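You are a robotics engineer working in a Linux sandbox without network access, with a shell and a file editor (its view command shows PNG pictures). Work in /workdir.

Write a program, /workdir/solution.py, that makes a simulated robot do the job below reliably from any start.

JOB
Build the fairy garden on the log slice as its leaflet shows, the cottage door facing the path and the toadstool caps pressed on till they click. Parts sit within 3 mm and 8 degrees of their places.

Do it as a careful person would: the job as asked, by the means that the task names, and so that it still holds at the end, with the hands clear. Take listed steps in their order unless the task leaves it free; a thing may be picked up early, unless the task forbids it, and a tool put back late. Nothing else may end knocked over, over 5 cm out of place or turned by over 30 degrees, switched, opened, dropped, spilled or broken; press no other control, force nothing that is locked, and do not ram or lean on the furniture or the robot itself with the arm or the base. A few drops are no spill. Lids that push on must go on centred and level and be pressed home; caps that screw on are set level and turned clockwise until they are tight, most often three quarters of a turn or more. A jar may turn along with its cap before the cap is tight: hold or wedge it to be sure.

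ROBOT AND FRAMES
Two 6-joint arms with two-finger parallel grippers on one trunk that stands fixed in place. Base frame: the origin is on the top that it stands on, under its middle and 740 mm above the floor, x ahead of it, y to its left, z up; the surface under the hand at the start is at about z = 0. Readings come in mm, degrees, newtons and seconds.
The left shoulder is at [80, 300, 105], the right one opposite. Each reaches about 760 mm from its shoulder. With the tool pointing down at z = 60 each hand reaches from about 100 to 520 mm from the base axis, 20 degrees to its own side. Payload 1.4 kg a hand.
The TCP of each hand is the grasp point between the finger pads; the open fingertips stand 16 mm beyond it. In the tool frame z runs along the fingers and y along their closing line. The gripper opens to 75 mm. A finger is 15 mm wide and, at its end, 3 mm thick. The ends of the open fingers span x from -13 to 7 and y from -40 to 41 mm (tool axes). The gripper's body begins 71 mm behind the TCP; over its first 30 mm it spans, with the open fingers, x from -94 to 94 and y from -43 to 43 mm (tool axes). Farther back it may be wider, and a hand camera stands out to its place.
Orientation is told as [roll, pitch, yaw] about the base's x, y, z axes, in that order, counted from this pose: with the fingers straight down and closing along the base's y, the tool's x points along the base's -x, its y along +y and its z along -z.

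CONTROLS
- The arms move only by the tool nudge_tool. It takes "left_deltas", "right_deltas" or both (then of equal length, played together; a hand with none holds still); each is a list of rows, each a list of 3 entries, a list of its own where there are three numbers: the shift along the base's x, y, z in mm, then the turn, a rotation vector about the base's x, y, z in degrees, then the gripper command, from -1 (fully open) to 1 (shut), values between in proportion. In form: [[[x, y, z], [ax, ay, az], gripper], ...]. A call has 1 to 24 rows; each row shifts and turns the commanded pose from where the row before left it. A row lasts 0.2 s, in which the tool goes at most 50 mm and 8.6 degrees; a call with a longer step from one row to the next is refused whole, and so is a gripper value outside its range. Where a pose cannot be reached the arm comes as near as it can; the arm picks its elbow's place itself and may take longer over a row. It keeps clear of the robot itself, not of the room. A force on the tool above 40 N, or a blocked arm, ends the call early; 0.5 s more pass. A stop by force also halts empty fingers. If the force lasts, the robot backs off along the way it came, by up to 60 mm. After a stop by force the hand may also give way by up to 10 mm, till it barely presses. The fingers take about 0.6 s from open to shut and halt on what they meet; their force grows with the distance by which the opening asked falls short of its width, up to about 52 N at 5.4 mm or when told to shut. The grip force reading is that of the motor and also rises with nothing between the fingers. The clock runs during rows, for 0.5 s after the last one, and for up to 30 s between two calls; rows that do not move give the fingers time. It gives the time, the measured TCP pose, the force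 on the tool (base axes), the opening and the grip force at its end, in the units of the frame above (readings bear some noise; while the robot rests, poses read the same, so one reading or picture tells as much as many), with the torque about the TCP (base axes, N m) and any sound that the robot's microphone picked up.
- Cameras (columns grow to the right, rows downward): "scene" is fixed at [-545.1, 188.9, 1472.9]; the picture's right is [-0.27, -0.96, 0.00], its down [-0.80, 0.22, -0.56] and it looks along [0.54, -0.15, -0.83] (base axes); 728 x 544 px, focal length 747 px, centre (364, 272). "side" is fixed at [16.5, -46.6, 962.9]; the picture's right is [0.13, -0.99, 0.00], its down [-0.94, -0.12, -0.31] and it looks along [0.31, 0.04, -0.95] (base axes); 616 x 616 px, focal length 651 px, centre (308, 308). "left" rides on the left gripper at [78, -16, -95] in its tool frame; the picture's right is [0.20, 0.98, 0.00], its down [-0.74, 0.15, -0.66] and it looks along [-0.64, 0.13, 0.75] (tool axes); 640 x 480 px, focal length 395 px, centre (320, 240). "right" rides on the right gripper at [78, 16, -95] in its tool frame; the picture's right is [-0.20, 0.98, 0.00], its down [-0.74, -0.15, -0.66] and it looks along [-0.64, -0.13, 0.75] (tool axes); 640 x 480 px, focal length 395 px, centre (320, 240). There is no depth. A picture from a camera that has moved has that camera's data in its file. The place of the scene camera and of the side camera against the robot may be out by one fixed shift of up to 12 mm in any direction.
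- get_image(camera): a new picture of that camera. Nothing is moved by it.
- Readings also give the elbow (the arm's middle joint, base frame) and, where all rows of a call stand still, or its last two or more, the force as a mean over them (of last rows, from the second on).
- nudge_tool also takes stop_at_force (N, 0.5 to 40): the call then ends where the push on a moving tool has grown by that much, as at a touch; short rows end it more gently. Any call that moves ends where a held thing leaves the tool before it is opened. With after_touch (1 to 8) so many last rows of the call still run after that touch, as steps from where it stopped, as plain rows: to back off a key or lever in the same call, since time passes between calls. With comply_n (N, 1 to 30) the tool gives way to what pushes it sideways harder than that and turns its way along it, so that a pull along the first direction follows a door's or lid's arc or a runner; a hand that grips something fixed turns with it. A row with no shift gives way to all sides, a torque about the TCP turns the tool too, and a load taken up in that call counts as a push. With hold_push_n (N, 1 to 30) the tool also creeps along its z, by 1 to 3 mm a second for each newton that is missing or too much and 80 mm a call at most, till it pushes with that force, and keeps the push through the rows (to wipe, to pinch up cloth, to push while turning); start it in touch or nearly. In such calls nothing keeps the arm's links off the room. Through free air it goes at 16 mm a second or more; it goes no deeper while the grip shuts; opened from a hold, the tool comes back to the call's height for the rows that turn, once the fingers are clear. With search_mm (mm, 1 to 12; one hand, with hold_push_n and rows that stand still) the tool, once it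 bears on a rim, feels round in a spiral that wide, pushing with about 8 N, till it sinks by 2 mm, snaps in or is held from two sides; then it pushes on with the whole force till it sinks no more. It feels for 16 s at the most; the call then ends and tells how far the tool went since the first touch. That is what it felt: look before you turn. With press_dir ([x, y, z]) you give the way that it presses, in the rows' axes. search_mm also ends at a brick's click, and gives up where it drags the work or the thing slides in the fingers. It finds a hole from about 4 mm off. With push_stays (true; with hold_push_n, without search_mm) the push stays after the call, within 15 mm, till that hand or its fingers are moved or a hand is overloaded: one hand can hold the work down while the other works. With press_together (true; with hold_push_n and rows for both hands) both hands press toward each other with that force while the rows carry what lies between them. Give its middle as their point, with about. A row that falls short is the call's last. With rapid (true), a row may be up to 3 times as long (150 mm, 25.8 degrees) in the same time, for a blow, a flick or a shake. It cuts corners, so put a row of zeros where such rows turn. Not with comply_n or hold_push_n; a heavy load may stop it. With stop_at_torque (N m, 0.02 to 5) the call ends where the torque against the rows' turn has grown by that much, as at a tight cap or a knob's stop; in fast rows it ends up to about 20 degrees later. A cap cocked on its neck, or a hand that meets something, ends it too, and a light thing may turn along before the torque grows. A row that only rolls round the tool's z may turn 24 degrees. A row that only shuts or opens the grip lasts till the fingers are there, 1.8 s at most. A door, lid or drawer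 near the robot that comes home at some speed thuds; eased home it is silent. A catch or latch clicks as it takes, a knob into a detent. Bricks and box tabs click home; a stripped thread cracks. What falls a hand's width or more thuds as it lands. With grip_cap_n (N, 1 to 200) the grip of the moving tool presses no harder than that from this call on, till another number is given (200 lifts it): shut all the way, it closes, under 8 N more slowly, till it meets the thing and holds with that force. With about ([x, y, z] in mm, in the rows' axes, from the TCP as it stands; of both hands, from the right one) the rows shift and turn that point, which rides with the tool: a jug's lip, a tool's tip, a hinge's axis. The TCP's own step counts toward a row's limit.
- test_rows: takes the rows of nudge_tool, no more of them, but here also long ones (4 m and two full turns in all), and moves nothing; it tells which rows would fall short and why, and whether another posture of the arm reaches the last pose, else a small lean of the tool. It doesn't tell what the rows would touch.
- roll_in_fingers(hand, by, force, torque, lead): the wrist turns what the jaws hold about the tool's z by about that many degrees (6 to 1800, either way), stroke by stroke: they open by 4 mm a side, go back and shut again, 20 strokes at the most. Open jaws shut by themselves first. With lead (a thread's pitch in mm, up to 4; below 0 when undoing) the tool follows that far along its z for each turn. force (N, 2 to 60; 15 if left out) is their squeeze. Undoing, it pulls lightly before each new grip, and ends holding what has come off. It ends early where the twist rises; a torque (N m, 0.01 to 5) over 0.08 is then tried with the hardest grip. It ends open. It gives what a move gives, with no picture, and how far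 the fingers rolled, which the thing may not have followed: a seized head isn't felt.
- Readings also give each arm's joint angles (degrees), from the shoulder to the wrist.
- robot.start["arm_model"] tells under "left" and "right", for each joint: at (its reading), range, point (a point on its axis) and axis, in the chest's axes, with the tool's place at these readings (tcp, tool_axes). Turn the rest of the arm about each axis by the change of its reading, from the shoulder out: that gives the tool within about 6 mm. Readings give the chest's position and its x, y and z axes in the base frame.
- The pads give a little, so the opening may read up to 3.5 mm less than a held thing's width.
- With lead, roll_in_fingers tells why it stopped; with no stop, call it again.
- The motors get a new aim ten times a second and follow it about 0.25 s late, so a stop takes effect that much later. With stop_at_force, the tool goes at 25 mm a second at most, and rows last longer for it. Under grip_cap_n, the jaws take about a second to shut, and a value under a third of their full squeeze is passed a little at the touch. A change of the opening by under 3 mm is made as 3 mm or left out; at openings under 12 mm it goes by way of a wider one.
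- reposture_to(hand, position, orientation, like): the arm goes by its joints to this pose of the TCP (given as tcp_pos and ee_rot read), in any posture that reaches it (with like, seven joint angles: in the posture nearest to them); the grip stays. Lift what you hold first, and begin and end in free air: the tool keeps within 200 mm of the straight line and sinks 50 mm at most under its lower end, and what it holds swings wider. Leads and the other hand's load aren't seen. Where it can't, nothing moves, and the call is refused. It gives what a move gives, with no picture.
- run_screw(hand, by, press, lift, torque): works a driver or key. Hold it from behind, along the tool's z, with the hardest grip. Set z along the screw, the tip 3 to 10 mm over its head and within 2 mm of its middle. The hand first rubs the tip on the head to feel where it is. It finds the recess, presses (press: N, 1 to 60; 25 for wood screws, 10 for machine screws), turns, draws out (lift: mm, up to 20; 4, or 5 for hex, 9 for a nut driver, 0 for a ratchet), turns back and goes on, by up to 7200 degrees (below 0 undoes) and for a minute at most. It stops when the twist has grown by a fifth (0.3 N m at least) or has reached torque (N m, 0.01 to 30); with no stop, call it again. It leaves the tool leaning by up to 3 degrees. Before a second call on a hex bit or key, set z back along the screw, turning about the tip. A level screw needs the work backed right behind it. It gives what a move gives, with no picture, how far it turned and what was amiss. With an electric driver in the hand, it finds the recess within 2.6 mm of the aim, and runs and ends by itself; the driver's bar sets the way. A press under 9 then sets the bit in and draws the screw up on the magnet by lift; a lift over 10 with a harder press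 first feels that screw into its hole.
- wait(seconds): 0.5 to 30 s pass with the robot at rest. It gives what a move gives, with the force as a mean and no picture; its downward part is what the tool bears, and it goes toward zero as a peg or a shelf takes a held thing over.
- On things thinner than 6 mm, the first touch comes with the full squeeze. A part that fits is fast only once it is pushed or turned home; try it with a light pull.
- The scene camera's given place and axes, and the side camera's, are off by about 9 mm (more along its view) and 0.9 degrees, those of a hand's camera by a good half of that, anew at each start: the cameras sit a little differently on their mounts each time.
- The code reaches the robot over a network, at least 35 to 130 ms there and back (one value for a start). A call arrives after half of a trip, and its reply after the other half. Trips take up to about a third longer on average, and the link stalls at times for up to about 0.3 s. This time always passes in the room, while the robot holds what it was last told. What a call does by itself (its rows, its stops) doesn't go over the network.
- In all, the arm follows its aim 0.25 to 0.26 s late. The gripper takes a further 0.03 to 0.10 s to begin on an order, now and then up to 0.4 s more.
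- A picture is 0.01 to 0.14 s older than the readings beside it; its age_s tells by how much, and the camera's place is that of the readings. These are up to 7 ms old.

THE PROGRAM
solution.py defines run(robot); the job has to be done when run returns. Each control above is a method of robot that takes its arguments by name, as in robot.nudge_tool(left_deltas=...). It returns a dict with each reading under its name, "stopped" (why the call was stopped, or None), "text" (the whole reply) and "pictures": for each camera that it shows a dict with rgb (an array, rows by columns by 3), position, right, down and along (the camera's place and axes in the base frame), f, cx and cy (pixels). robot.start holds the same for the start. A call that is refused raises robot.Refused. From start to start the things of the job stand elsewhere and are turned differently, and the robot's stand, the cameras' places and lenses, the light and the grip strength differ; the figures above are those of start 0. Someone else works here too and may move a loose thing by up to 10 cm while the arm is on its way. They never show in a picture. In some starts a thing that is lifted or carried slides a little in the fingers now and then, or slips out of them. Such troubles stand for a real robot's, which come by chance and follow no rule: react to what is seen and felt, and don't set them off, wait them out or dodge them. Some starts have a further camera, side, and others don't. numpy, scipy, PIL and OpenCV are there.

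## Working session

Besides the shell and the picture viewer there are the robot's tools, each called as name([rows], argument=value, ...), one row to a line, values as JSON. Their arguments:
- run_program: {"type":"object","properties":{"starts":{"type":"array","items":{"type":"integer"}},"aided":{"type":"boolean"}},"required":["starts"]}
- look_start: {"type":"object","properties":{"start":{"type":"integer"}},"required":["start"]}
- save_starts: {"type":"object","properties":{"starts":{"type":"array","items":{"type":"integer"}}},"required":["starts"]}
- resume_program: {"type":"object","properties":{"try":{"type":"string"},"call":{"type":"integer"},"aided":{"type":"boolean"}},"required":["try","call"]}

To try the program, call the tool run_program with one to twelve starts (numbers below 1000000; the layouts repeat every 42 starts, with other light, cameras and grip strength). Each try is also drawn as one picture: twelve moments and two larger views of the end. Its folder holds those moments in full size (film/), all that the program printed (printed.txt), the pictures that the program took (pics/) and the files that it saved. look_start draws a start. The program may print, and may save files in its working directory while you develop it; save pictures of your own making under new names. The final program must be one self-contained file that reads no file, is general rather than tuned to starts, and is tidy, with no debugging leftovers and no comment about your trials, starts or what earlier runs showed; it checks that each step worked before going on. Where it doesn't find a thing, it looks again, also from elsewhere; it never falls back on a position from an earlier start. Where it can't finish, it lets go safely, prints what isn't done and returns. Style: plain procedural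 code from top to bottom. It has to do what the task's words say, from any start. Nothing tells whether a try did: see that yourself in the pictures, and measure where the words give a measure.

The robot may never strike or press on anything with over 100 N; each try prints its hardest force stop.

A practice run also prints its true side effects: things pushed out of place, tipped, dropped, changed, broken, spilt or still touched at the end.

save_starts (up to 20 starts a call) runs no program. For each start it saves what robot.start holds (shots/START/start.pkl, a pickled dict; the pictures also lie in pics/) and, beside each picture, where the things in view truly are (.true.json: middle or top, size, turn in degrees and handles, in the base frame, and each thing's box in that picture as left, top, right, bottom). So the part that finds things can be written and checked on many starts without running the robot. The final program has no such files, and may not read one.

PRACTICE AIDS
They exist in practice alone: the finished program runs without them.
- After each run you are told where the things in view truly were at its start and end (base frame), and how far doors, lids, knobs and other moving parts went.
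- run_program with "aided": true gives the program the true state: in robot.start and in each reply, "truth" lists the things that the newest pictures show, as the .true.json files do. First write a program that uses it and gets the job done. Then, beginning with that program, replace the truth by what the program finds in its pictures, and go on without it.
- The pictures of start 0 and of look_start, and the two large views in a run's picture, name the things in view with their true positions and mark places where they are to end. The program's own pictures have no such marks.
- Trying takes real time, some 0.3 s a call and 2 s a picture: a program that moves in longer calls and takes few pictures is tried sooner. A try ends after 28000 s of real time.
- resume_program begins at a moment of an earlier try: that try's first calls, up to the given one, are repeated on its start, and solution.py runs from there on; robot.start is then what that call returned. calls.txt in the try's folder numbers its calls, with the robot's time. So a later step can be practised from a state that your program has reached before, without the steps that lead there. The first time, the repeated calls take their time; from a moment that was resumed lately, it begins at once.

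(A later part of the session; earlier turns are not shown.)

```bash
cd /workdir && cat src/p5.py
```

```text
# ---------------------------------------------------------------- views, and what they tell of the arms

GOOD_FIT = 0.25


def joints_now(job, hand):
    turn = Rotation.from_euler("xyz", job["reply"][hand + "_ee_rot"], degrees=True).as_rotvec(degrees=True)
    return solve_joints(hand, frame(turn, job["reply"][hand + "_tcp_pos"]) @ DOWN)


def opening_now(job, hand):
    return job["reply"][hand + "_grip_width"]


def tool_now(job, hand):
    return true_tool(hand, joints_now(job, hand), job["errors"][hand])


def view_of(rgb, focal):
    smooth = cv2.GaussianBlur(rgb, (0, 0), 0.6)
    centre = (np.array(rgb.shape[1::-1]) - 1) / 2
    return {"smooth": smooth, "bins": colour_bins(smooth), "focal": focal, "centre": centre}


def take_in(job, reply):
    """Keeps the robot's newest reply, and counts the clicks that it has heard."""
    job["reply"] = reply
    job["clicks"] += "snap" in reply["text"]
    if "heard" in reply["text"]: say("heard", reply["text"].split("heard")[1][:60])


def take_view(job, hand):
    """A new picture from a hand's camera, once the arm has stopped swinging, with the camera's pose."""
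    for _ in range(5):
        joints = joints_now(job, hand)
        take_in(job, job["robot"].wait(seconds=0.5))
        if abs(joints_now(job, hand) - joints).max() < 0.2:
            break
    picture = job["robot"].get_image(camera=hand)["pictures"][hand]
    joints = joints_now(job, hand)
    view = {**view_of(picture["rgb"], picture["f"]), "hand": hand, "joints": joints,
            "camera": true_camera(hand, joints, job["errors"][hand]), "opening": opening_now(job, hand),
            "other joints": joints_now(job, OTHER[hand])}
    job["views"].append(view)
    return view


def hide_robot(job, view):
    """Marks the pixels that show the robot or what it holds, and the picture's border, as hidden."""
    hand, other = view["hand"], OTHER[view["hand"]]
    mask = np.ones(view["bins"].shape, np.uint8)
    mask[3:round(0.85 * len(mask)), 3:-3] = 0
    tool = inverse(true_mount(hand, job["errors"][hand]))
    paint(view, mask, [corners for _, corners in finger_pieces(view["opening"], 62)], tool)
    if job["load"] and job["load"]["hand"] == hand:
        paint(view, mask, SHAPES[job["load"]["kind"]]["pieces"], tool @ job["load"]["pose"])
    for centres, radii in (arm_balls(hand, view["joints"], job["errors"][hand], np.zeros((0, 4))),
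                           arm_balls(other, view["other joints"], job["errors"][other], hand_balls(other, 75)),
                           (MAST_BALLS[:, :3], MAST_BALLS[:, 3])):
        for centre, radius in zip(carry(inverse(view["camera"]), centres), radii):
            if centre[2] > 2 * radius:
                pixel = project(view, centre).astype(int).tolist()
                cv2.circle(mask, pixel, int(radius * view["focal"] / centre[2]), 1, -1)
    view["bins"][mask > 0] = HIDDEN
    return view


def look(job, hand):
    return hide_robot(job, take_view(job, hand))


def find_mount(job, hand):
    """Finds how the camera sits on its hand, from the open fingers in the mean of its pictures."""
    views = [view for view in job["views"] if view["hand"] == hand]
    view = view_of(np.uint8(np.mean([view["smooth"] for view in views], 0)), views[0]["focal"])
    view["bins"][round(0.8 * len(view["bins"])):] = HIDDEN
    pieces = finger_pieces(np.mean([view["opening"] for view in views]), 42)
    shape = solid([placed(piece, inverse(CAMERA_MOUNT[hand])) for piece in pieces])
    starts = [match_colours(view, shape, shifted(depth * Z), [], 20)[2] for depth in range(-15, 16, 5)]
    covariance = np.diag([0.3, 0.3, 0.3, 6, 6, 6]) ** 2
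    fits = [fit_edges(view, shape, np.eye(4), [], np.eye(4), covariance, start, 8) for start in starts]
    fit = max(fits, key=lambda fit: fit["edges"])
    say("mount", hand, twist(inverse(fit["pose"])), fit["edges"], fit["count"])
    if fit["edges"] < 0.3:
        raise Setback("the " + hand + " fingers weren't found in their camera's pictures")
    job["errors"][hand][MOUNT] = job["usual errors"][hand][MOUNT] = twist(inverse(fit["pose"]))


def sighting_slopes(job, view, thing, pivot):
    """How a thing's pose in a view, about the pivot, depends on the arms' errors and the landmarks' places."""
    hand, errors = view["hand"], job["errors"][view["hand"]]
    if "slopes" not in view:
        cameras = np.array([true_camera(hand, view["joints"], errors + change) for change in 0.01 * np.eye(24)])
        view["slopes"] = twist(inverse(true_camera(hand, view["joints"], errors)) @ cameras).T / 0.01
    slopes = np.zeros((6, 48 + 3 * len(job["landmarks"])))
    slopes[:, 24 * HANDS.index(hand):][:, :24] = -adjoint(inverse(pivot)) @ view["slopes"]
    slopes[2:5, 48 + 3 * thing["number"]:][:, :3] = np.eye(3)
    return slopes


def sighting_noise(pivot):
    """What the model of the arm leaves unexplained in a single view, in degrees and mm."""
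    return np.repeat([0.2, 0.5 + 0.0015 * length(pivot[:3, 3])], 3)


def add_sighting(job, view, thing, fit):
    noise = sighting_noise(fit["pivot"])
    strengths, ways = np.linalg.eigh(fit["information"] * np.outer(noise, noise))
    strengths = np.maximum(strengths, 1e-6)
    weights = np.sqrt(strengths / (1 + strengths))
    root = weights[:, None] * ways.T / noise
    job["sightings"].append({
        "hand": view["hand"], "joints": view["joints"], "thing": thing, "root": root,
        "before": inverse(fit["pivot"]), "after": inverse(fit["pose"]) @ fit["pivot"],
        "offset": weights / strengths * (ways.T @ (fit["pull"] * noise)),
        "slopes": root @ sighting_slopes(job, view, thing, fit["pivot"])})
    adjust(job)


def misfits_of(job):
    """How far each sighting is from what the arms' errors and the landmarks' places imply, in units of its noise."""
    misfits = np.zeros((len(job["sightings"]), 6))
    for hand in HANDS:
        rows = [row for row, sighting in enumerate(job["sightings"]) if sighting["hand"] == hand]
        if rows:
            joints, before, after, roots, offsets = (np.array([job["sightings"][row][key] for row in rows])
                                                     for key in ("joints", "before", "after", "root", "offset"))
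            poses = np.array([job["sightings"][row]["thing"]["pose"] for row in rows])
            changes = twist(before @ inverse(true_camera(hand, joints, job["errors"][hand])) @ poses @ after)
            misfits[rows] = (roots @ changes[..., None])[..., 0] - offsets
    return misfits


def adjust(job):
    """Brings the arms' errors and the landmarks' places into line with all sightings."""
    count = len(job["landmarks"])
    stiffness = np.concatenate([ERROR_SPREAD] * 2 + [thing["doubt"] for thing in job["landmarks"]]) ** -2.0
    slopes = np.zeros((6 * len(job["sightings"]), len(stiffness)))
    for row, sighting in enumerate(job["sightings"]):
        slopes[6 * row:6 * row + 6, :sighting["slopes"].shape[1]] = sighting["slopes"]
    for _ in range(4):
        misfits = misfits_of(job)
        weighted = slopes.T * np.repeat(1 / (1 + (misfits ** 2).sum(1) / 12), 6)
        job["covariance"] = np.linalg.inv(weighted @ slopes + np.diag(stiffness))
        strayed = np.append([job["errors"][hand] - job["usual errors"][hand] for hand in HANDS], np.zeros(3 * count))
        step = -job["covariance"] @ (weighted @ misfits.ravel() + stiffness * strayed)
        for hand, change in zip(HANDS, step[:48].reshape(2, -1)):
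            job["errors"][hand] += change
        turns, shifts = np.split(step[48:].reshape(-1, 3), [1], 1)
        middles = np.reshape([middle_of(thing) for thing in job["landmarks"]], (-1, 3))
        for thing, move in zip(job["landmarks"], frame(turns * Z, middles + shifts @ [X, Y]) @ shifted(-middles)):
            thing["pose"] = move @ thing["pose"]
        if abs(slopes @ step).max(initial=0) < 1:
            break
    for hand in HANDS:
        views = [view for view in job["views"] if view["hand"] == hand]
        joints = np.reshape([view["joints"] for view in views], (-1, 6))
        for view, camera in zip(views, true_camera(hand, joints, job["errors"][hand])):
            view["camera"] = camera


# ---------------------------------------------------------------- things

def middle_of(thing):
    return carry(thing["pose"], [SHAPES[thing["kind"]]["middle"]])[0]


def things_of(job, kind):
    return [thing for thing in job["things"] if thing["kind"] == kind]


def place_on(thing, x, y, z, turn):
    return thing["pose"] @ frame(turn * Z, (x, y, z))


def add_thing(job, kind, pose, doubt):
    """Enters a thing at rest, doubt mm from this pose. It remains a landmark also after it has left its place."""
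    thing = {"kind": kind, "pose": pose, "number": len(job["landmarks"]), "doubt": (5, doubt, doubt)}
    job["landmarks"].append(thing)
    job["things"].append(thing)
    adjust(job)
    return thing


def forget(job, thing):
    job["things"] = [other for other in job["things"] if other is not thing]


def scene_for(job, view, thing):
    """The other things that lie near the line of sight to this one, in the camera's frame."""
    shape, back, scene = SHAPES[thing["kind"]], inverse(view["camera"]), []
    way = unit(middle_of(thing) - view["camera"][:3, 3])
    for other in job["things"]:
        aside = length(np.cross(way, middle_of(other) - view["camera"][:3, 3]))
        if other is not thing and aside < shape["radius"] + SHAPES[other["kind"]]["radius"]:
            scene.append((SHAPES[other["kind"]], back @ other["pose"]))
    return scene


def view_worth(view, kind, pose):
    """How well a view would show such a thing: the share of it that is in the picture, and less from afar."""
    points = carry(inverse(view["camera"]) @ pose, SHAPES[kind]["skin"][::10])
    if points[:, 2].min() < 30:
        return 0
    return np.mean(bins_at(view, project(view, points)) != HIDDEN) ** 2 * 300 / points[:, 2].mean()


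def best_views(job, kind, pose, count):
    worth = np.array([view_worth(view, kind, pose) for view in job["views"]])
    return [job["views"][index] for index in np.argsort(-worth)[:count] if worth[index] > 0.12]


def measure(view, kind, pose, others, pivot, covariance):
    """Fits a kind's shape near its expected pose. The fit's quality is high where edges and colours both agree."""
    shape = SHAPES[kind]
    spreads = np.sqrt(np.diag(covariance))
    start = match_colours(view, shape, pose, others, 2 + 3 * spreads[3:].max())[2]
    slack = (1 + np.radians(spreads[:3].max()) * shape["radius"]) * view["focal"] / pivot[2, 3]
    fit = fit_edges(view, shape, pose, others, pivot, covariance, start, np.clip(1.5 * slack, 3, 9))
    score, share, _ = match_colours(view, shape, fit["pose"], others, 0.01)
    return {**fit, "share": share, "quality": fit["edges"] * score / (share + 0.02)}


def sight(job, view, thing):
    """Measures a thing at rest in a view, as far around its expected pose as that is in doubt."""
    back = inverse(view["camera"])
    pivot = back @ shifted(middle_of(thing))
    slopes = sighting_slopes(job, view, thing, pivot)
    covariance = slopes @ job["covariance"] @ slopes.T + np.diag(2 * sighting_noise(pivot)) ** 2
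    return measure(view, thing["kind"], back @ thing["pose"], scene_for(job, view, thing), pivot, covariance)


def borne_out(fit):
    """Whether a fit shows a known thing to be there still. In deep shade its edges alone have to do."""
    return fit["count"] >= 10 and (fit["quality"] > GOOD_FIT or fit["edges"] > 0.55 and fit["quality"] > 0.08)


def mean_quality(fits):
    return sum(fit["quality"] * fit["share"] for fit in fits) / (sum(fit["share"] for fit in fits) + 0.15)


# ---------------------------------------------------------------- finding things

CELL = 5
MAP_X, MAP_Y = np.arange(-250, 900, CELL), np.arange(-850, 851, CELL)
CELLS = grid(MAP_X, MAP_Y, [0])


def bins_of(view, points):
    """The colour bins that a view has for points in the base frame."""
    return bins_at(view, project(view, carry(inverse(view["camera"]), points)))


def covered_by(view, things):
    mask = np.zeros(view["bins"].shape, np.uint8)
    for thing in things:
        paint(view, mask, SHAPES[thing["kind"]]["pieces"], inverse(view["camera"]) @ thing["pose"])
    return mask


def ground_levels(job):
    """For each cell of the map, the height that a loose thing would rest on."""
    levels = np.zeros(len(CELLS))
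    for thing in job["things"]:
        if thing["kind"] in TOPS:
            outline = SHAPES[thing["kind"]]["faces"][0]
            local = carry(inverse(thing["pose"]), CELLS + Z)
            levels[(local @ outline[:, :3].T + outline[:, 3] < 0).all(1)] = TOPS[thing["kind"]]
    return levels


def likely_spots(job, kind, count):
    """The places where the kind's colour stands out most in a patch of its size, apart from known things."""
    shape, colour = SHAPES[kind], COLOUR_NAMES.index(KINDS[kind][0])
    ground = CELLS + np.outer(ground_levels(job), Z)
    known = [thing for thing in job["things"] if kind in TOPS or thing["kind"] not in TOPS]
    bins = np.array([bins_of({**view, "bins": np.where(covered_by(view, known), HIDDEN, view["bins"])},
                             ground + min(shape["middle"][2] + 5, 36) * Z) for view in job["views"]])
    seen = bins != HIDDEN
    share = np.float32((LIKENESS[bins, colour] + seen).sum(0) / (2 * seen.sum(0) + 1)).reshape(len(MAP_X), -1)
    size = np.sqrt(np.ptp(shape["corners"][:, :2], axis=0).prod()) / 3 / CELL
    blobs = cv2.GaussianBlur(share, (0, 0), size) - cv2.GaussianBlur(share, (0, 0), 2.5 * size)
    peaks = np.flatnonzero((blobs >= cv2.dilate(blobs, np.ones((2 * int(size) + 5,) * 2))) & (blobs > 0.04))
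    return ground[peaks[np.argsort(-blobs.ravel()[peaks])][:count]]


def rest_poses(kind, spot, step):
    """The ways in which such a thing may rest with its middle over a spot on a level surface."""
    shape, (_, period, rests) = SHAPES[kind], KINDS[kind]
    poses = []
    for rest in rests:
        turns = np.arange(0, period if rest in (UPRIGHT, UPSIDE_DOWN) else 360, step)
        foot = (*carry(frame(rest), [shape["middle"]])[0, :2], carry(frame(rest), shape["corners"])[:, 2].min())
        poses.extend(shifted(spot) @ turned(Z, turns) @ frame(rest, np.negative(foot)))
    return poses


def level_to(view, matched, pose):
    """The pose moved level so that the camera sees it where it was matched."""
    eye, target = view["camera"][:3, 3], (view["camera"] @ matched)[:3, 3]
    return shifted(eye + (target - eye) * (pose[2, 3] - eye[2]) / (target[2] - eye[2]) - pose[:3, 3]) @ pose


def upright_bonus(pose):
    return 0.06 * (pose[2, 2] > 0.99)


def rank_poses(job, kind, poses, reach):
    """The best score and the poses that the colours bear out best: all are tried in one view, a few in others too."""
    totals, shares = np.zeros(len(poses)), np.full(len(poses), 0.1)
    chosen, poses = range(len(poses)), list(poses)
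    for number, view in enumerate(best_views(job, kind, poses[0], 4)):
        others = scene_for(job, view, {"kind": kind, "pose": poses[0]})
        for index in chosen:
            pose = inverse(view["camera"]) @ poses[index]
            score, share, matched = match_colours(view, SHAPES[kind], pose, others, reach)
            totals[index] += score
            shares[index] += share
            if number == 0:
                poses[index] = level_to(view, matched, poses[index])
        chosen = sorted(chosen, key=lambda index: -totals[index] / shares[index] - upright_bonus(poses[index]))[:12]
    return totals[chosen[0]] / shares[chosen[0]], [poses[index] for index in chosen]


def choose_pose(job, kind, poses):
    """Lets the edges decide between the first few poses that differ clearly."""
    distinct = []
    for pose in poses:
        if all(length(twist(inverse(other) @ pose)[:3]) > 40 for other in distinct):
            distinct.append(pose)
    if len(distinct) == 1 or kind == "slice":
        return distinct[0]
    views, marks = best_views(job, kind, poses[0], 3), []
    for pose in distinct[:5]:
        thing, covariance = {"kind": kind, "pose": pose}, np.diag([0.3, 0.3, 6, 3, 3, 0.7]) ** 2
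        marks.append(upright_bonus(pose) + mean_quality([
            measure(view, kind, inverse(view["camera"]) @ pose, scene_for(job, view, thing),
                    inverse(view["camera"]) @ shifted(middle_of(thing)), covariance) for view in views]))
    say("choose", np.array(marks), [twist(p)[:3].round().tolist() for p in distinct[:5]])
    return distinct[np.argmax(marks)]


def confirm(job, kind, pose):
    """Enters a thing near this pose, if its shape fits in the views that should show it."""
    known = {key: list(job[key]) for key in ("landmarks", "things", "sightings")}
    thing, fits = add_thing(job, kind, pose, 15), []
    for view in best_views(job, kind, pose, 8):
        fits.append(sight(job, view, thing))
        if fits[-1]["quality"] > GOOD_FIT and fits[-1]["share"] > 0.35:
            add_sighting(job, view, thing, fits[-1])
    say("confirm", kind, middle_of(thing), mean_quality(fits), np.array([f["quality"] for f in fits]))
    if mean_quality(fits) < GOOD_FIT:
        job.update(known)
        adjust(job)


def vacant(job, kind, pose):
    """Whether such a thing could be here without running into the mast or a known thing."""
    middle = middle_of({"kind": kind, "pose": pose})
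    inner = (middle + carry(pose, SHAPES[kind]["skin"][::10])) / 2
    for thing in job["things"]:
        faces = SHAPES[thing["kind"]]["faces"]
        heights = faces[..., :3] @ carry(inverse(thing["pose"]), inner).T + faces[..., 3:]
        if (heights < 0).all(1).any(0).mean() > 0.3 or length(middle - middle_of(thing)) < 10:
            return False
    return length(middle[:2]) > 60


def lacking(job, kind):
    return COUNTS[kind] - len(things_of(job, kind)) - bool(job["load"] and job["load"]["kind"] == kind)


def identify(job, kind, groups, reach):
    """Tries groups of poses, one group to a place, and enters the things of the kind that turn out to be there."""
    ranked = sorted((rank_poses(job, kind, poses, reach) for poses in groups), key=lambda pair: -pair[0])
    say(kind, [(round(float(s), 2), *p[0][:2, 3].round().tolist()) for s, p in ranked])
    for score, poses in ranked:
        if score > 0.35 and lacking(job, kind) and vacant(job, kind, poses[0]):
            confirm(job, kind, choose_pose(job, kind, poses))


def search(job, kinds):
    """Looks in the present views for the things that are lacking, first in the holes that take them."""
    for kind in kinds:
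        if lacking(job, kind):
            sockets = [[place_on(thing, *socket)] for thing in job["things"]
                       for socket in SOCKETS.get(thing["kind"], {}).get(kind, [])]
            identify(job, kind, sockets, 5)
        if lacking(job, kind):
            spots = likely_spots(job, kind, lacking(job, kind) + 5)
            groups = [rest_poses(kind, spot, 6 if kind in TOPS else 15) for spot in spots]
            identify(job, kind, groups, max(18, 0.42 * SHAPES[kind]["radius"]))


def leaflet_heights(job, cells, standing):
    """How high the cells can be taken where the leaflet, the nearest broad thing, leans away from the slice."""
    _, labels, sizes, _ = cv2.connectedComponentsWithStats(np.uint8(standing))
    offsets = (cells - middle_of(things_of(job, "slice")[0]))[..., :2]
    broad = offsets[standing & (sizes[labels, cv2.CC_STAT_AREA] > 300)]
    nearest = length(broad).min(initial=1e3)
    depths = offsets @ unit(broad[length(broad) < nearest + 15].sum(0)) - nearest
    return np.where((length(offsets) < nearest + 150) & (depths > -10), 50 + depths / 0.3, np.inf)


def map_clutter(job):
    """Points on all else that stands about: columns as high as they hide the bare table from every view."""
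    cells = CELLS.reshape(len(MAP_X), -1, 3)[::2, ::2]
    views = []
    for view in job["views"]:
        bare = np.uint8(cv2.blur(LIKENESS[view["bins"], COLOUR_NAMES.index("table")], (5, 5)) > 0.3)
        bare |= cv2.dilate(covered_by(view, job["things"]), np.ones((9, 9))) & (view["bins"] != HIDDEN)
        bare = cv2.morphologyEx(bare, cv2.MORPH_OPEN, np.ones((7, 7)))
        views.append({**view, "bins": np.where(view["bins"] == HIDDEN, HIDDEN, bare)})
    bins = np.array([bins_of(view, cells) for view in views])
    job["bare cells"] = cells[cv2.erode(np.uint8((bins == 1).any(0)), np.ones((9, 9))) > 0]
    from_feet = np.min([length(cells - SHOULDER[hand] * (1, 1, 0)) for hand in HANDS], 0)
    standing, layers = (bins == 0).any(0) & (from_feet > 130) & (length(cells) > 80), []
    limits = np.minimum(270 + np.maximum(from_feet - 330, 0), leaflet_heights(job, cells, standing))
    for height in range(5, 500, 10):
        standing &= height < limits
        standing[standing] = np.all([bins_of(view, cells[standing] + height * Z) != 1 for view in views], 0)
        layers.append(standing.copy())
    layers = np.array(layers)
    level, row, column = np.nonzero(layers & ~binary_erosion(layers, border_value=1))
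    job["clutter"] = cells[row, column] + np.outer(5 + 10 * level, Z)
```

```bash
cd /workdir && cat src/p6.py
```

```text
# ---------------------------------------------------------------- moving

PARK = np.array([-20, -35, 95, 80, 90, 0.0])
JOINT_LEVERS = np.array([7, 7, 6, 4.5, 3.5, 2])
FOOT_ZONES = ((54, 116, 57), (57, 57, 140))
SPHERE = np.unique(unit(grid(*[(-3, -1, 1, 3)] * 3)).round(6), axis=0)


def nudge(job, hand, steps):
    """Plays steps of the tool, each a turn and a shift in the base's axes."""
    grip = float(np.clip(1 - job["asked opening"][hand] / 37.5, -1, 1))
    rows = [[step[3:].tolist(), step[:3].tolist(), grip] for step in np.asarray(steps, float)]
    try:
        reply = job["robot"].nudge_tool(**{hand + "_deltas": rows})
    except job["robot"].Refused as refusal:
        raise Setback(f"a move was refused: {refusal}")
    take_in(job, reply)
    if reply["stopped"] or any("out of reach" in key for key in reply):
        raise Setback(f"a move of the {hand} hand ended early: {reply['stopped'] or 'out of reach'}")


def set_opening(job, hand, opening):
    job["asked opening"][hand] = opening
    nudge(job, hand, np.zeros((4, 6)))


def steps_through(hand, joints):
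    tools = read_tool(hand, joints)
    return np.c_[twist(tools[1:] @ inverse(tools[:-1]))[:, :3], np.diff(tools[:, :3, 3], axis=0)]


def eased(rows):
    """The shares of a way that are covered after each row, starting and ending gently."""
    return (1 - np.cos(np.linspace(0, np.pi, int(rows) + 3))) / 2


def glide(job, hand, goal):
    """Moves along a straight line of the joints."""
    start = joints_now(job, hand)
    steps = steps_through(hand, np.linspace(start, goal, 31))
    rows = 48 * max(length(steps[:, :3]).max() / 8.2, length(steps[:, 3:]).max() / 45)
    legs = int(rows / 22) + 1
    for leg in range(legs):
        nudge(job, hand, steps_through(hand, start + np.outer((leg + eased(rows / legs)) / legs, goal - start)))


def move_tool(job, hand, tool):
    """Moves the tool slowly along a short, straight line."""
    goal = joints_for(hand, tool, job["errors"][hand])
    if joint_room(goal) < 0:
        raise Setback(f"a pose is out of the {hand} arm's reach")
    step = steps_through(hand, np.array([joints_now(job, hand), goal]))[0]
    nudge(job, hand, np.outer(np.diff(eased(length(step * (3, 3, 3, 1, 1, 1)) / 7)), step))


def shell_of(balls):
    return (balls[:, None, :3] + balls[:, None, 3:] * SPHERE).reshape(-1, 3)


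def obstacles_for(job, but=None):
    """A tree of points on everything that stands on the table."""
    skins = [carry(thing["pose"], SHAPES[thing["kind"]]["skin"]) for thing in job["things"] if thing is not but]
    return cKDTree(np.concatenate([shell_of(MAST_BALLS[:9]), job["clutter"], *skins]), balanced_tree=False)


@functools.cache
def rest_of_robot(hand):
    """A tree of points on the mast and on the other arm, parked."""
    centres, radii = arm_balls(OTHER[hand], PARK, NO_ERRORS, hand_balls(OTHER[hand], 75)[::2])
    return cKDTree(shell_of(np.concatenate([np.c_[centres, radii][:-2], MAST_BALLS])))


def gaps_to(tree, centres, radii):
    """How far balls stay from the points of a tree, up to 45 mm."""
    gaps = np.empty(centres.shape[:-1])
    for chosen in (radii < 15, radii >= 15):
        gaps[..., chosen] = tree.query(centres[..., chosen, :], distance_upper_bound=45 + radii[chosen].max())[0]
    return np.minimum(gaps - radii, 45)


def gaps_to_robot(hand, joints, in_hand):
    """How far the arm's balls stay from where the robot, going by its readings, won't let them go."""
    centres, radii = arm_balls(hand, joints, NO_ERRORS, in_hand)
    count = len(in_hand)
    radii[:count] -= 6 * (in_hand[:, 0] > 60)
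    gaps = gaps_to(rest_of_robot(hand), centres, radii)
    x, y, z = np.moveaxis(abs(centres[..., :count, :]) - SHOULDER["left"] * (0, 1, 0), -1, 0)
    zones = [np.maximum(np.hypot(centres[..., :count, 0] - SHOULDER["left"][0], y * depth / width) - depth, z - top)
             for depth, width, top in FOOT_ZONES]
    upper_arm = (length(centres[..., :count, None, :] - centres[..., None, -9:-3, :]) - radii[-9:-3]).min(-1)
    gaps[..., :count] = np.minimum(gaps[..., :count], np.min([upper_arm, *zones], 0) - radii[:count])
    return gaps


def gaps_to_things(job, hand, joints, in_hand, obstacles):
    """The arm's balls, and how far each surely stays from the table and the obstacles."""
    centres, radii = arm_balls(hand, joints, job["errors"][hand], in_hand)
    doubts = np.append(0.03 * np.hypot(in_hand[:, 0], in_hand[:, 2] - FINGERTIP), np.full(len(radii) - len(in_hand), 8))
    return centres, radii, np.minimum(centres[..., 2] + 2 - radii, gaps_to(obstacles, centres, radii)) - doubts


def gaps_of(job, hand, joints, in_hand, obstacles):
    """The centres of the arm's balls, and how far each stays from everything."""
    centres, _, gaps = gaps_to_things(job, hand, joints, in_hand, obstacles)
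    return centres[..., :-3, :], np.minimum(gaps, gaps_to_robot(hand, joints, in_hand))[..., :-3]


def balls_in_hand(job, hand):
    """The balls of the hand as it is now, with those of its load."""
    balls = hand_balls(hand, opening_now(job, hand))
    if job["load"] and job["load"]["hand"] == hand:
        skin = SHAPES[job["load"]["kind"]]["skin"]
        points = carry(job["load"]["pose"], skin[::len(skin) // 40])
        balls = np.concatenate([balls, np.c_[points, np.full(len(points), 4)]])
    return balls


def robot_allows(job, hand, path):
    """Asks the robot whether it can follow this path of the joints without meeting itself."""
    count = 24 // (len(path) - 1)
    joints = [path[:1]] + [np.linspace(first, second, count + 1)[1:] for first, second in zip(path, path[1:])]
    rows = [[step[3:].tolist(), step[:3].tolist(), -1] for step in steps_through(hand, np.concatenate(joints))]
    try:
        text = job["robot"].test_rows(**{hand + "_deltas": rows})["text"]
    except job["robot"].Refused:
        return False
    if "fall short" in text: say("veto", hand, path, text)
    return "fall short" not in text


def way_points(job, hand, ends):
    """Postures that a path may pass through: the two ends, raised and folded versions of them, and mixtures."""
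    raised = solve_joints(hand, shifted(np.outer((25, 55, 100), Z))[:, None] @ read_tool(hand, ends)).reshape(-1, 6)
    folded = np.where([0, 1, 1, 1, 1, 0], PARK, ends)
    stops = np.concatenate([ends, raised, np.linspace(ends, folded, 5)[1:].reshape(-1, 6)])
    stops = stops[np.append([True, True], joint_room(stops[2:]) > 3)]
    pairs = stops[job["random"].integers(len(stops), size=(2, 60))]
    mixed = pairs[0] + job["random"].random((60, 6)) * (pairs[1] - pairs[0]) + job["random"].normal(0, 6, (60, 6))
    return np.concatenate([stops, mixed[joint_room(mixed) > 3]])


def find_path(job, hand, goal, clearance):
    """The shortest path through way points that keeps so many mm clear, or at least gains room from its ends on."""
    obstacles, in_hand = obstacles_for(job), balls_in_hand(job, hand)
    stops = way_points(job, hand, np.array([joints_now(job, hand), goal]))
    end_centres, end_gaps = gaps_of(job, hand, stops[:2], in_hand, obstacles)

    def free(joints):
        centres, gaps = gaps_of(job, hand, joints, in_hand, obstacles)
        needed = (end_gaps[:, None] - 2 + clearance / 130 * length(centres - end_centres[:, None])).min(0)
        floor = min(end_centres[..., 2].min() - 3, 80)
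        return (gaps > np.minimum(needed, clearance)).all(1) & (centres[..., 2].min(1) > floor)

    @functools.cache
    def leg_free(first, second):
        line = np.linspace(stops[first], stops[second], int(spans[first, second] / 12) + 4)
        return free(line[2::4]).all() and free(line).all()

    stops = stops[free(stops)]
    spans = length((stops[:, None] - stops) * JOINT_LEVERS)
    costs = spans + 250
    for _ in range(200):
        before = dijkstra(costs, indices=0, return_predecessors=True)[1]
        route = [1]
        while route[0] > 0:
            route.insert(0, before[route[0]])
        if route[0] < 0:
            return None
        legs = list(zip(route, route[1:]))
        blocked = next((leg for leg in legs if not leg_free(*leg)), None) or next(
            (leg for count, leg in enumerate(legs, 2) if not robot_allows(job, hand, stops[route[:count]])), None)
        if not blocked:
            return stops[route[1:]]
        costs[blocked] = costs[blocked[::-1]] = np.inf
    return None


def travel(job, hand, goal):
    """Takes an arm round all obstacles to a posture, after parking the other arm."""
    for arm, posture in ((OTHER[hand], PARK), (hand, goal)):
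        if abs(joints_now(job, arm) - posture).max() > (8 if arm != hand else 0.5):
            paths = (find_path(job, arm, posture, clearance) for clearance in (20, 14, 9, 5))
            path = next((path for path in paths if path is not None), None)
            if path is None:
                raise Setback(f"the {arm} arm found no free way")
            say("travel", arm, path.round())
            for stop in path:
                glide(job, arm, stop)


def look_at(job, hands, point, distance, side=Z):
    """Takes a view of a point from a new posture, at about this distance and from about this side, if it can."""
    angles = job["random"].uniform((-180, -40, -45), (180, 40, 45), (1500, 3)).T
    ranges = distance * job["random"].uniform(0.85, 1.25, 1500)
    spots = carry(CAMERA_MOUNT["left"], np.outer(ranges, (0, -0.28, 0.96))) * (1, 0, 1)
    tools = frame(np.outer(angles[0], Z), point) @ turned(X, angles[1]) @ turned(Y, angles[2]) @ DOWN @ shifted(-spots)
    options, obstacles = [], obstacles_for(job)
    for hand in hands:
        joints = joints_for(hand, tools, job["errors"][hand])
        able = joint_room(joints) > 6
        joints, eyes = joints[able], (tools[able] @ CAMERA_MOUNT[hand])[:, :3, 3]
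        earlier = np.array([PARK] + [view["joints"] for view in job["views"] if view["hand"] == hand])
        costs = angle_between(eyes - point, side) / 25 + length((joints - joints_now(job, hand)) * JOINT_LEVERS) / 500
        costs += 4 * np.exp(-length((joints[:, None] - earlier) * JOINT_LEVERS).min(1) / 200)
        order = np.argsort(costs)[:150]
        gaps = gaps_of(job, hand, joints[order], balls_in_hand(job, hand), obstacles)[1].min(1)
        sight_lines = point + unit(eyes[order] - point) * np.linspace(60, 0.8 * distance, 8)[:, None, None]
        costs[order] += 3 * (obstacles.query(sight_lines, distance_upper_bound=12)[0] < 12).any(0)
        options += [(costs[index], hand, joints[index]) for index in order[gaps > 21]]
    if options:
        _, hand, joints = min(options, key=lambda option: option[0])
        travel(job, hand, joints)
        look(job, hand)


# ---------------------------------------------------------------- choosing grasps

# The grips of each kind: height on its axis, turn of the closing line, width, how far the fingertips go beyond that
# point, and the cost of a grip that is less sure.
GRIPS = {"cottage": [(height, turn * Z, width, bite, cost) for turn, width in ((0, 44), (90, 50), (180, 44), (270, 50))
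                     for height, bite, cost in ((49, 12, 0), (54, 3, 1.5))],
         "roof": [(23, 0 * Z, 54.6, 12, 0), (12, 90 * Z, 66.8, 3, 1), (29, 0 * Z, 54.6, 3, 1.5)],
         "pot": [(28, 0 * Z, 16.5, 12, 0), (31, 0 * Z, 17, 3, 1.5)],
         "stem": [(30, 0 * Z, 16, 12, 0), (35, 0 * Z, 15, 3, 1.5), (18, 0 * Z, 16.5, 12, 2),
                  (23.5, 90 * X, 47, 12, 2), (23.5, -90 * X, 47, 12, 2)],
         "cap": [(6.5, 0 * Z, 32, 4.5, 0)], "lantern": [(68, 0 * Z, 15.5, 12, 0)],
         "fence": [(33, 90 * Z, 52, 12, 0), (36, 0 * Z, 6.8, 12, 0)],
         "arch": [(53, 90 * Z, 52, 12, 0), (76, 0 * Z, 10, 7, 0)]}
FINGERTIP = 16
HOVER = 42


def turns_of(kind, pose):
    """The poses in which a thing looks the same as in this one."""
    return pose @ turned(Z, np.arange(0, 360, KINDS[kind][1]))


def best_tool(job, hand, tools, opening, obstacles, slack=0):
    """The best of these tool poses to come down to and to leave upward again, after its cost."""
    tools = tools[(tools[:, 2, 2] < -0.35) & (abs(tools[:, 2, 1]) < 0.45)]
    joints = joints_for(hand, shifted(np.outer((0, 14, HOVER), Z))[:, None] @ tools, job["errors"][hand])
    room = joint_room(joints).min(0)
    able = (room > 2) & (np.ptp(joints, axis=0).max(1) < 35)
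    if not able.any():
        return np.inf, None
    tools, joints, in_hand = tools[able], joints[:, able], hand_balls(hand, opening)
    _, radii, gaps = gaps_to_things(job, hand, joints, in_hand, obstacles)
    gaps, radii = gaps.min(0)[:, :-3], radii[:-3].clip(max=25)
    own_gaps = gaps_to_robot(hand, joints, in_hand)[..., :-3].min((0, 2))
    costs = np.exp(1 - gaps / (0.7 + radii / 6)) @ radii / 12 + 5 * np.exp(-own_gaps / 5)
    costs += 2 * np.exp(-room[able] / 8) + (tools[:, 2, 1] / 0.3) ** 2
    costs[(gaps.min(1) < -slack) | (own_gaps < -4 - slack)] = np.inf
    sight_lines = carry(tools, np.linspace((3, 0, 16), CAMERA_MOUNT[hand][:3, 3], 12))
    costs += 2 * (obstacles.query(sight_lines[:, 2:], distance_upper_bound=6)[0] < 6).any(1)
    for shunned in job["shunned"][hand]:
        costs += 5 * np.exp(-length(joints[0] - shunned) / 20)
    return costs.min(), tools[costs.argmin()]


def holds_for(kind, poses):
    """Tool poses in a thing's frame that come from above at all these poses of it, the cheapest first.

    In a tight spot the fingers may meet a thing askew; it then rights itself between them as they shut."""
    holds = []
    for height, turn, width, deepest, doubt in GRIPS[kind]:
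        grip = frame(turn, height * Z)
        leaning = grip @ turned(Y, np.arange(-180, 180, 3.0) if turn[0] == 0 else [0]) @ DOWN
        costs, bites = np.full(len(leaning), 1.0 * doubt), np.full(len(leaning), 1.0 * deepest)
        for pose in poses:
            tools = turns_of(kind, pose)[:, None] @ leaning
            tools = tools[tools[..., 2, 2].argmin(0), range(len(leaning))]
            leans = np.degrees(np.arctan2(-tools[:, 2, 0], -tools[:, 2, 2]))
            costs += np.where((abs(leans) < 67) & (abs(tools[:, 2, 1]) < 0.2), ((leans - 7) / 35) ** 2, np.inf)
            above = tools[:, 2, 3] - carry(pose, SHAPES[kind]["corners"])[:, 2].min()
            bites = np.minimum(bites, (above - 0.8 - 7 * abs(tools[:, 2, 0])) / np.maximum(-tools[:, 2, 2], 0.1))
        for skew in (0, -11, 11, -22, 22) if kind in ("cottage", "pot", "stem") and turn[0] == 0 else (0,):
            holds += [{"cost": cost + (deepest - bite) / 8 + abs(skew) ** 0.3, "width": width,
                       "hold": hold @ shifted((bite - FINGERTIP) * Z), "skew": grip @ turned(X, skew) @ inverse(grip),
                       "opening": min(width + 8 + deepest / 2 + abs(skew) / 7, 75)}
                      for cost, bite, hold in list(zip(costs, bites, leaning))[::2 if skew else 1] if cost < np.inf]
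    return sorted(holds, key=lambda hold: hold["cost"])


def plan_grasp(job, thing, start, goal, known, ceiling=np.inf):
    """The cheapest grasp with which one hand could take a thing from start to goal; none unless under the ceiling."""
    kind, best, obstacles = thing["kind"], {"cost": ceiling}, obstacles_for(job, thing)
    for hold in holds_for(kind, (start, goal)):
        for hand in HANDS:
            cost, tools = hold["cost"], []
            for pose, tool in ((start, hold["skew"] @ hold["hold"]), (goal, hold["hold"])):
                if cost < best["cost"] - 0.3:
                    key = hand, (pose @ tool).tobytes(), hold["opening"]
                    if key not in known:
                        known[key] = best_tool(job, hand, turns_of(kind, pose) @ tool, hold["opening"], obstacles)
                    cost, tools = cost + known[key][0], tools + [known[key][1]]
            if len(tools) == 2 and cost < best["cost"]:
                best = {**hold, "cost": cost, "hand": hand, "tool": tools[0], "goal": goal}
    return best


def free_spots(job, thing, goal, count):
    """Bare places on the table with room around them, handy for the arms that are nearest to the thing and goal."""
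    cells = job["bare cells"]
    room = obstacles_for(job, thing).query(cells + 20 * Z, distance_upper_bound=130)[0]
    costs = np.where(room > 55, job["random"].normal(0, 15, len(cells)) - 2 * np.minimum(room, 130), np.inf)
    for pose in (thing["pose"], goal):
        shoulder = min(SHOULDER.values(), key=lambda shoulder: length(shoulder - pose[:3, 3]))
        costs += np.maximum(abs(length((cells - shoulder)[:, :2]) - 330), 50)
    for _ in range(count):
        spot = cells[costs.argmin()]
        costs[length(cells - spot) < 110] = np.inf
        yield spot


def plan_move(job, thing, goal):
    """A grasp that takes a thing to the goal or, where that is awkward, to a stop from which it goes better."""
    kind, start, known = thing["kind"], thing["pose"], {}
    best = plan_grasp(job, thing, start, goal, known)
    total = best["cost"] - 3
    for spot in free_spots(job, thing, goal, 3 * (total > 1.5)):
        stops = rest_poses(kind, spot, 45)
        stops = [stop for stop in stops if stop[2, 2] > 0.99 and start[2, 2] > -0.5] or stops
        stops += [stop for stop in rest_poses(kind, spot, 45) if start[2, 2] < 0.9 and abs(stop[2, 2]) < 0.2
                  and abs(stop[2, :3] @ start[2, :3]) > 0.9]
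        for stop in stops:
            second = plan_grasp(job, thing, stop, goal, known, total - 1)
            if "hand" in second:
                first = plan_grasp(job, thing, start, stop, known, total - second["cost"])
                if "hand" in first:
                    best, total = first, first["cost"] + second["cost"] - 1
    if "hand" not in best:
        raise Setback(f"no grasp was found for the {kind}")
    return best
```

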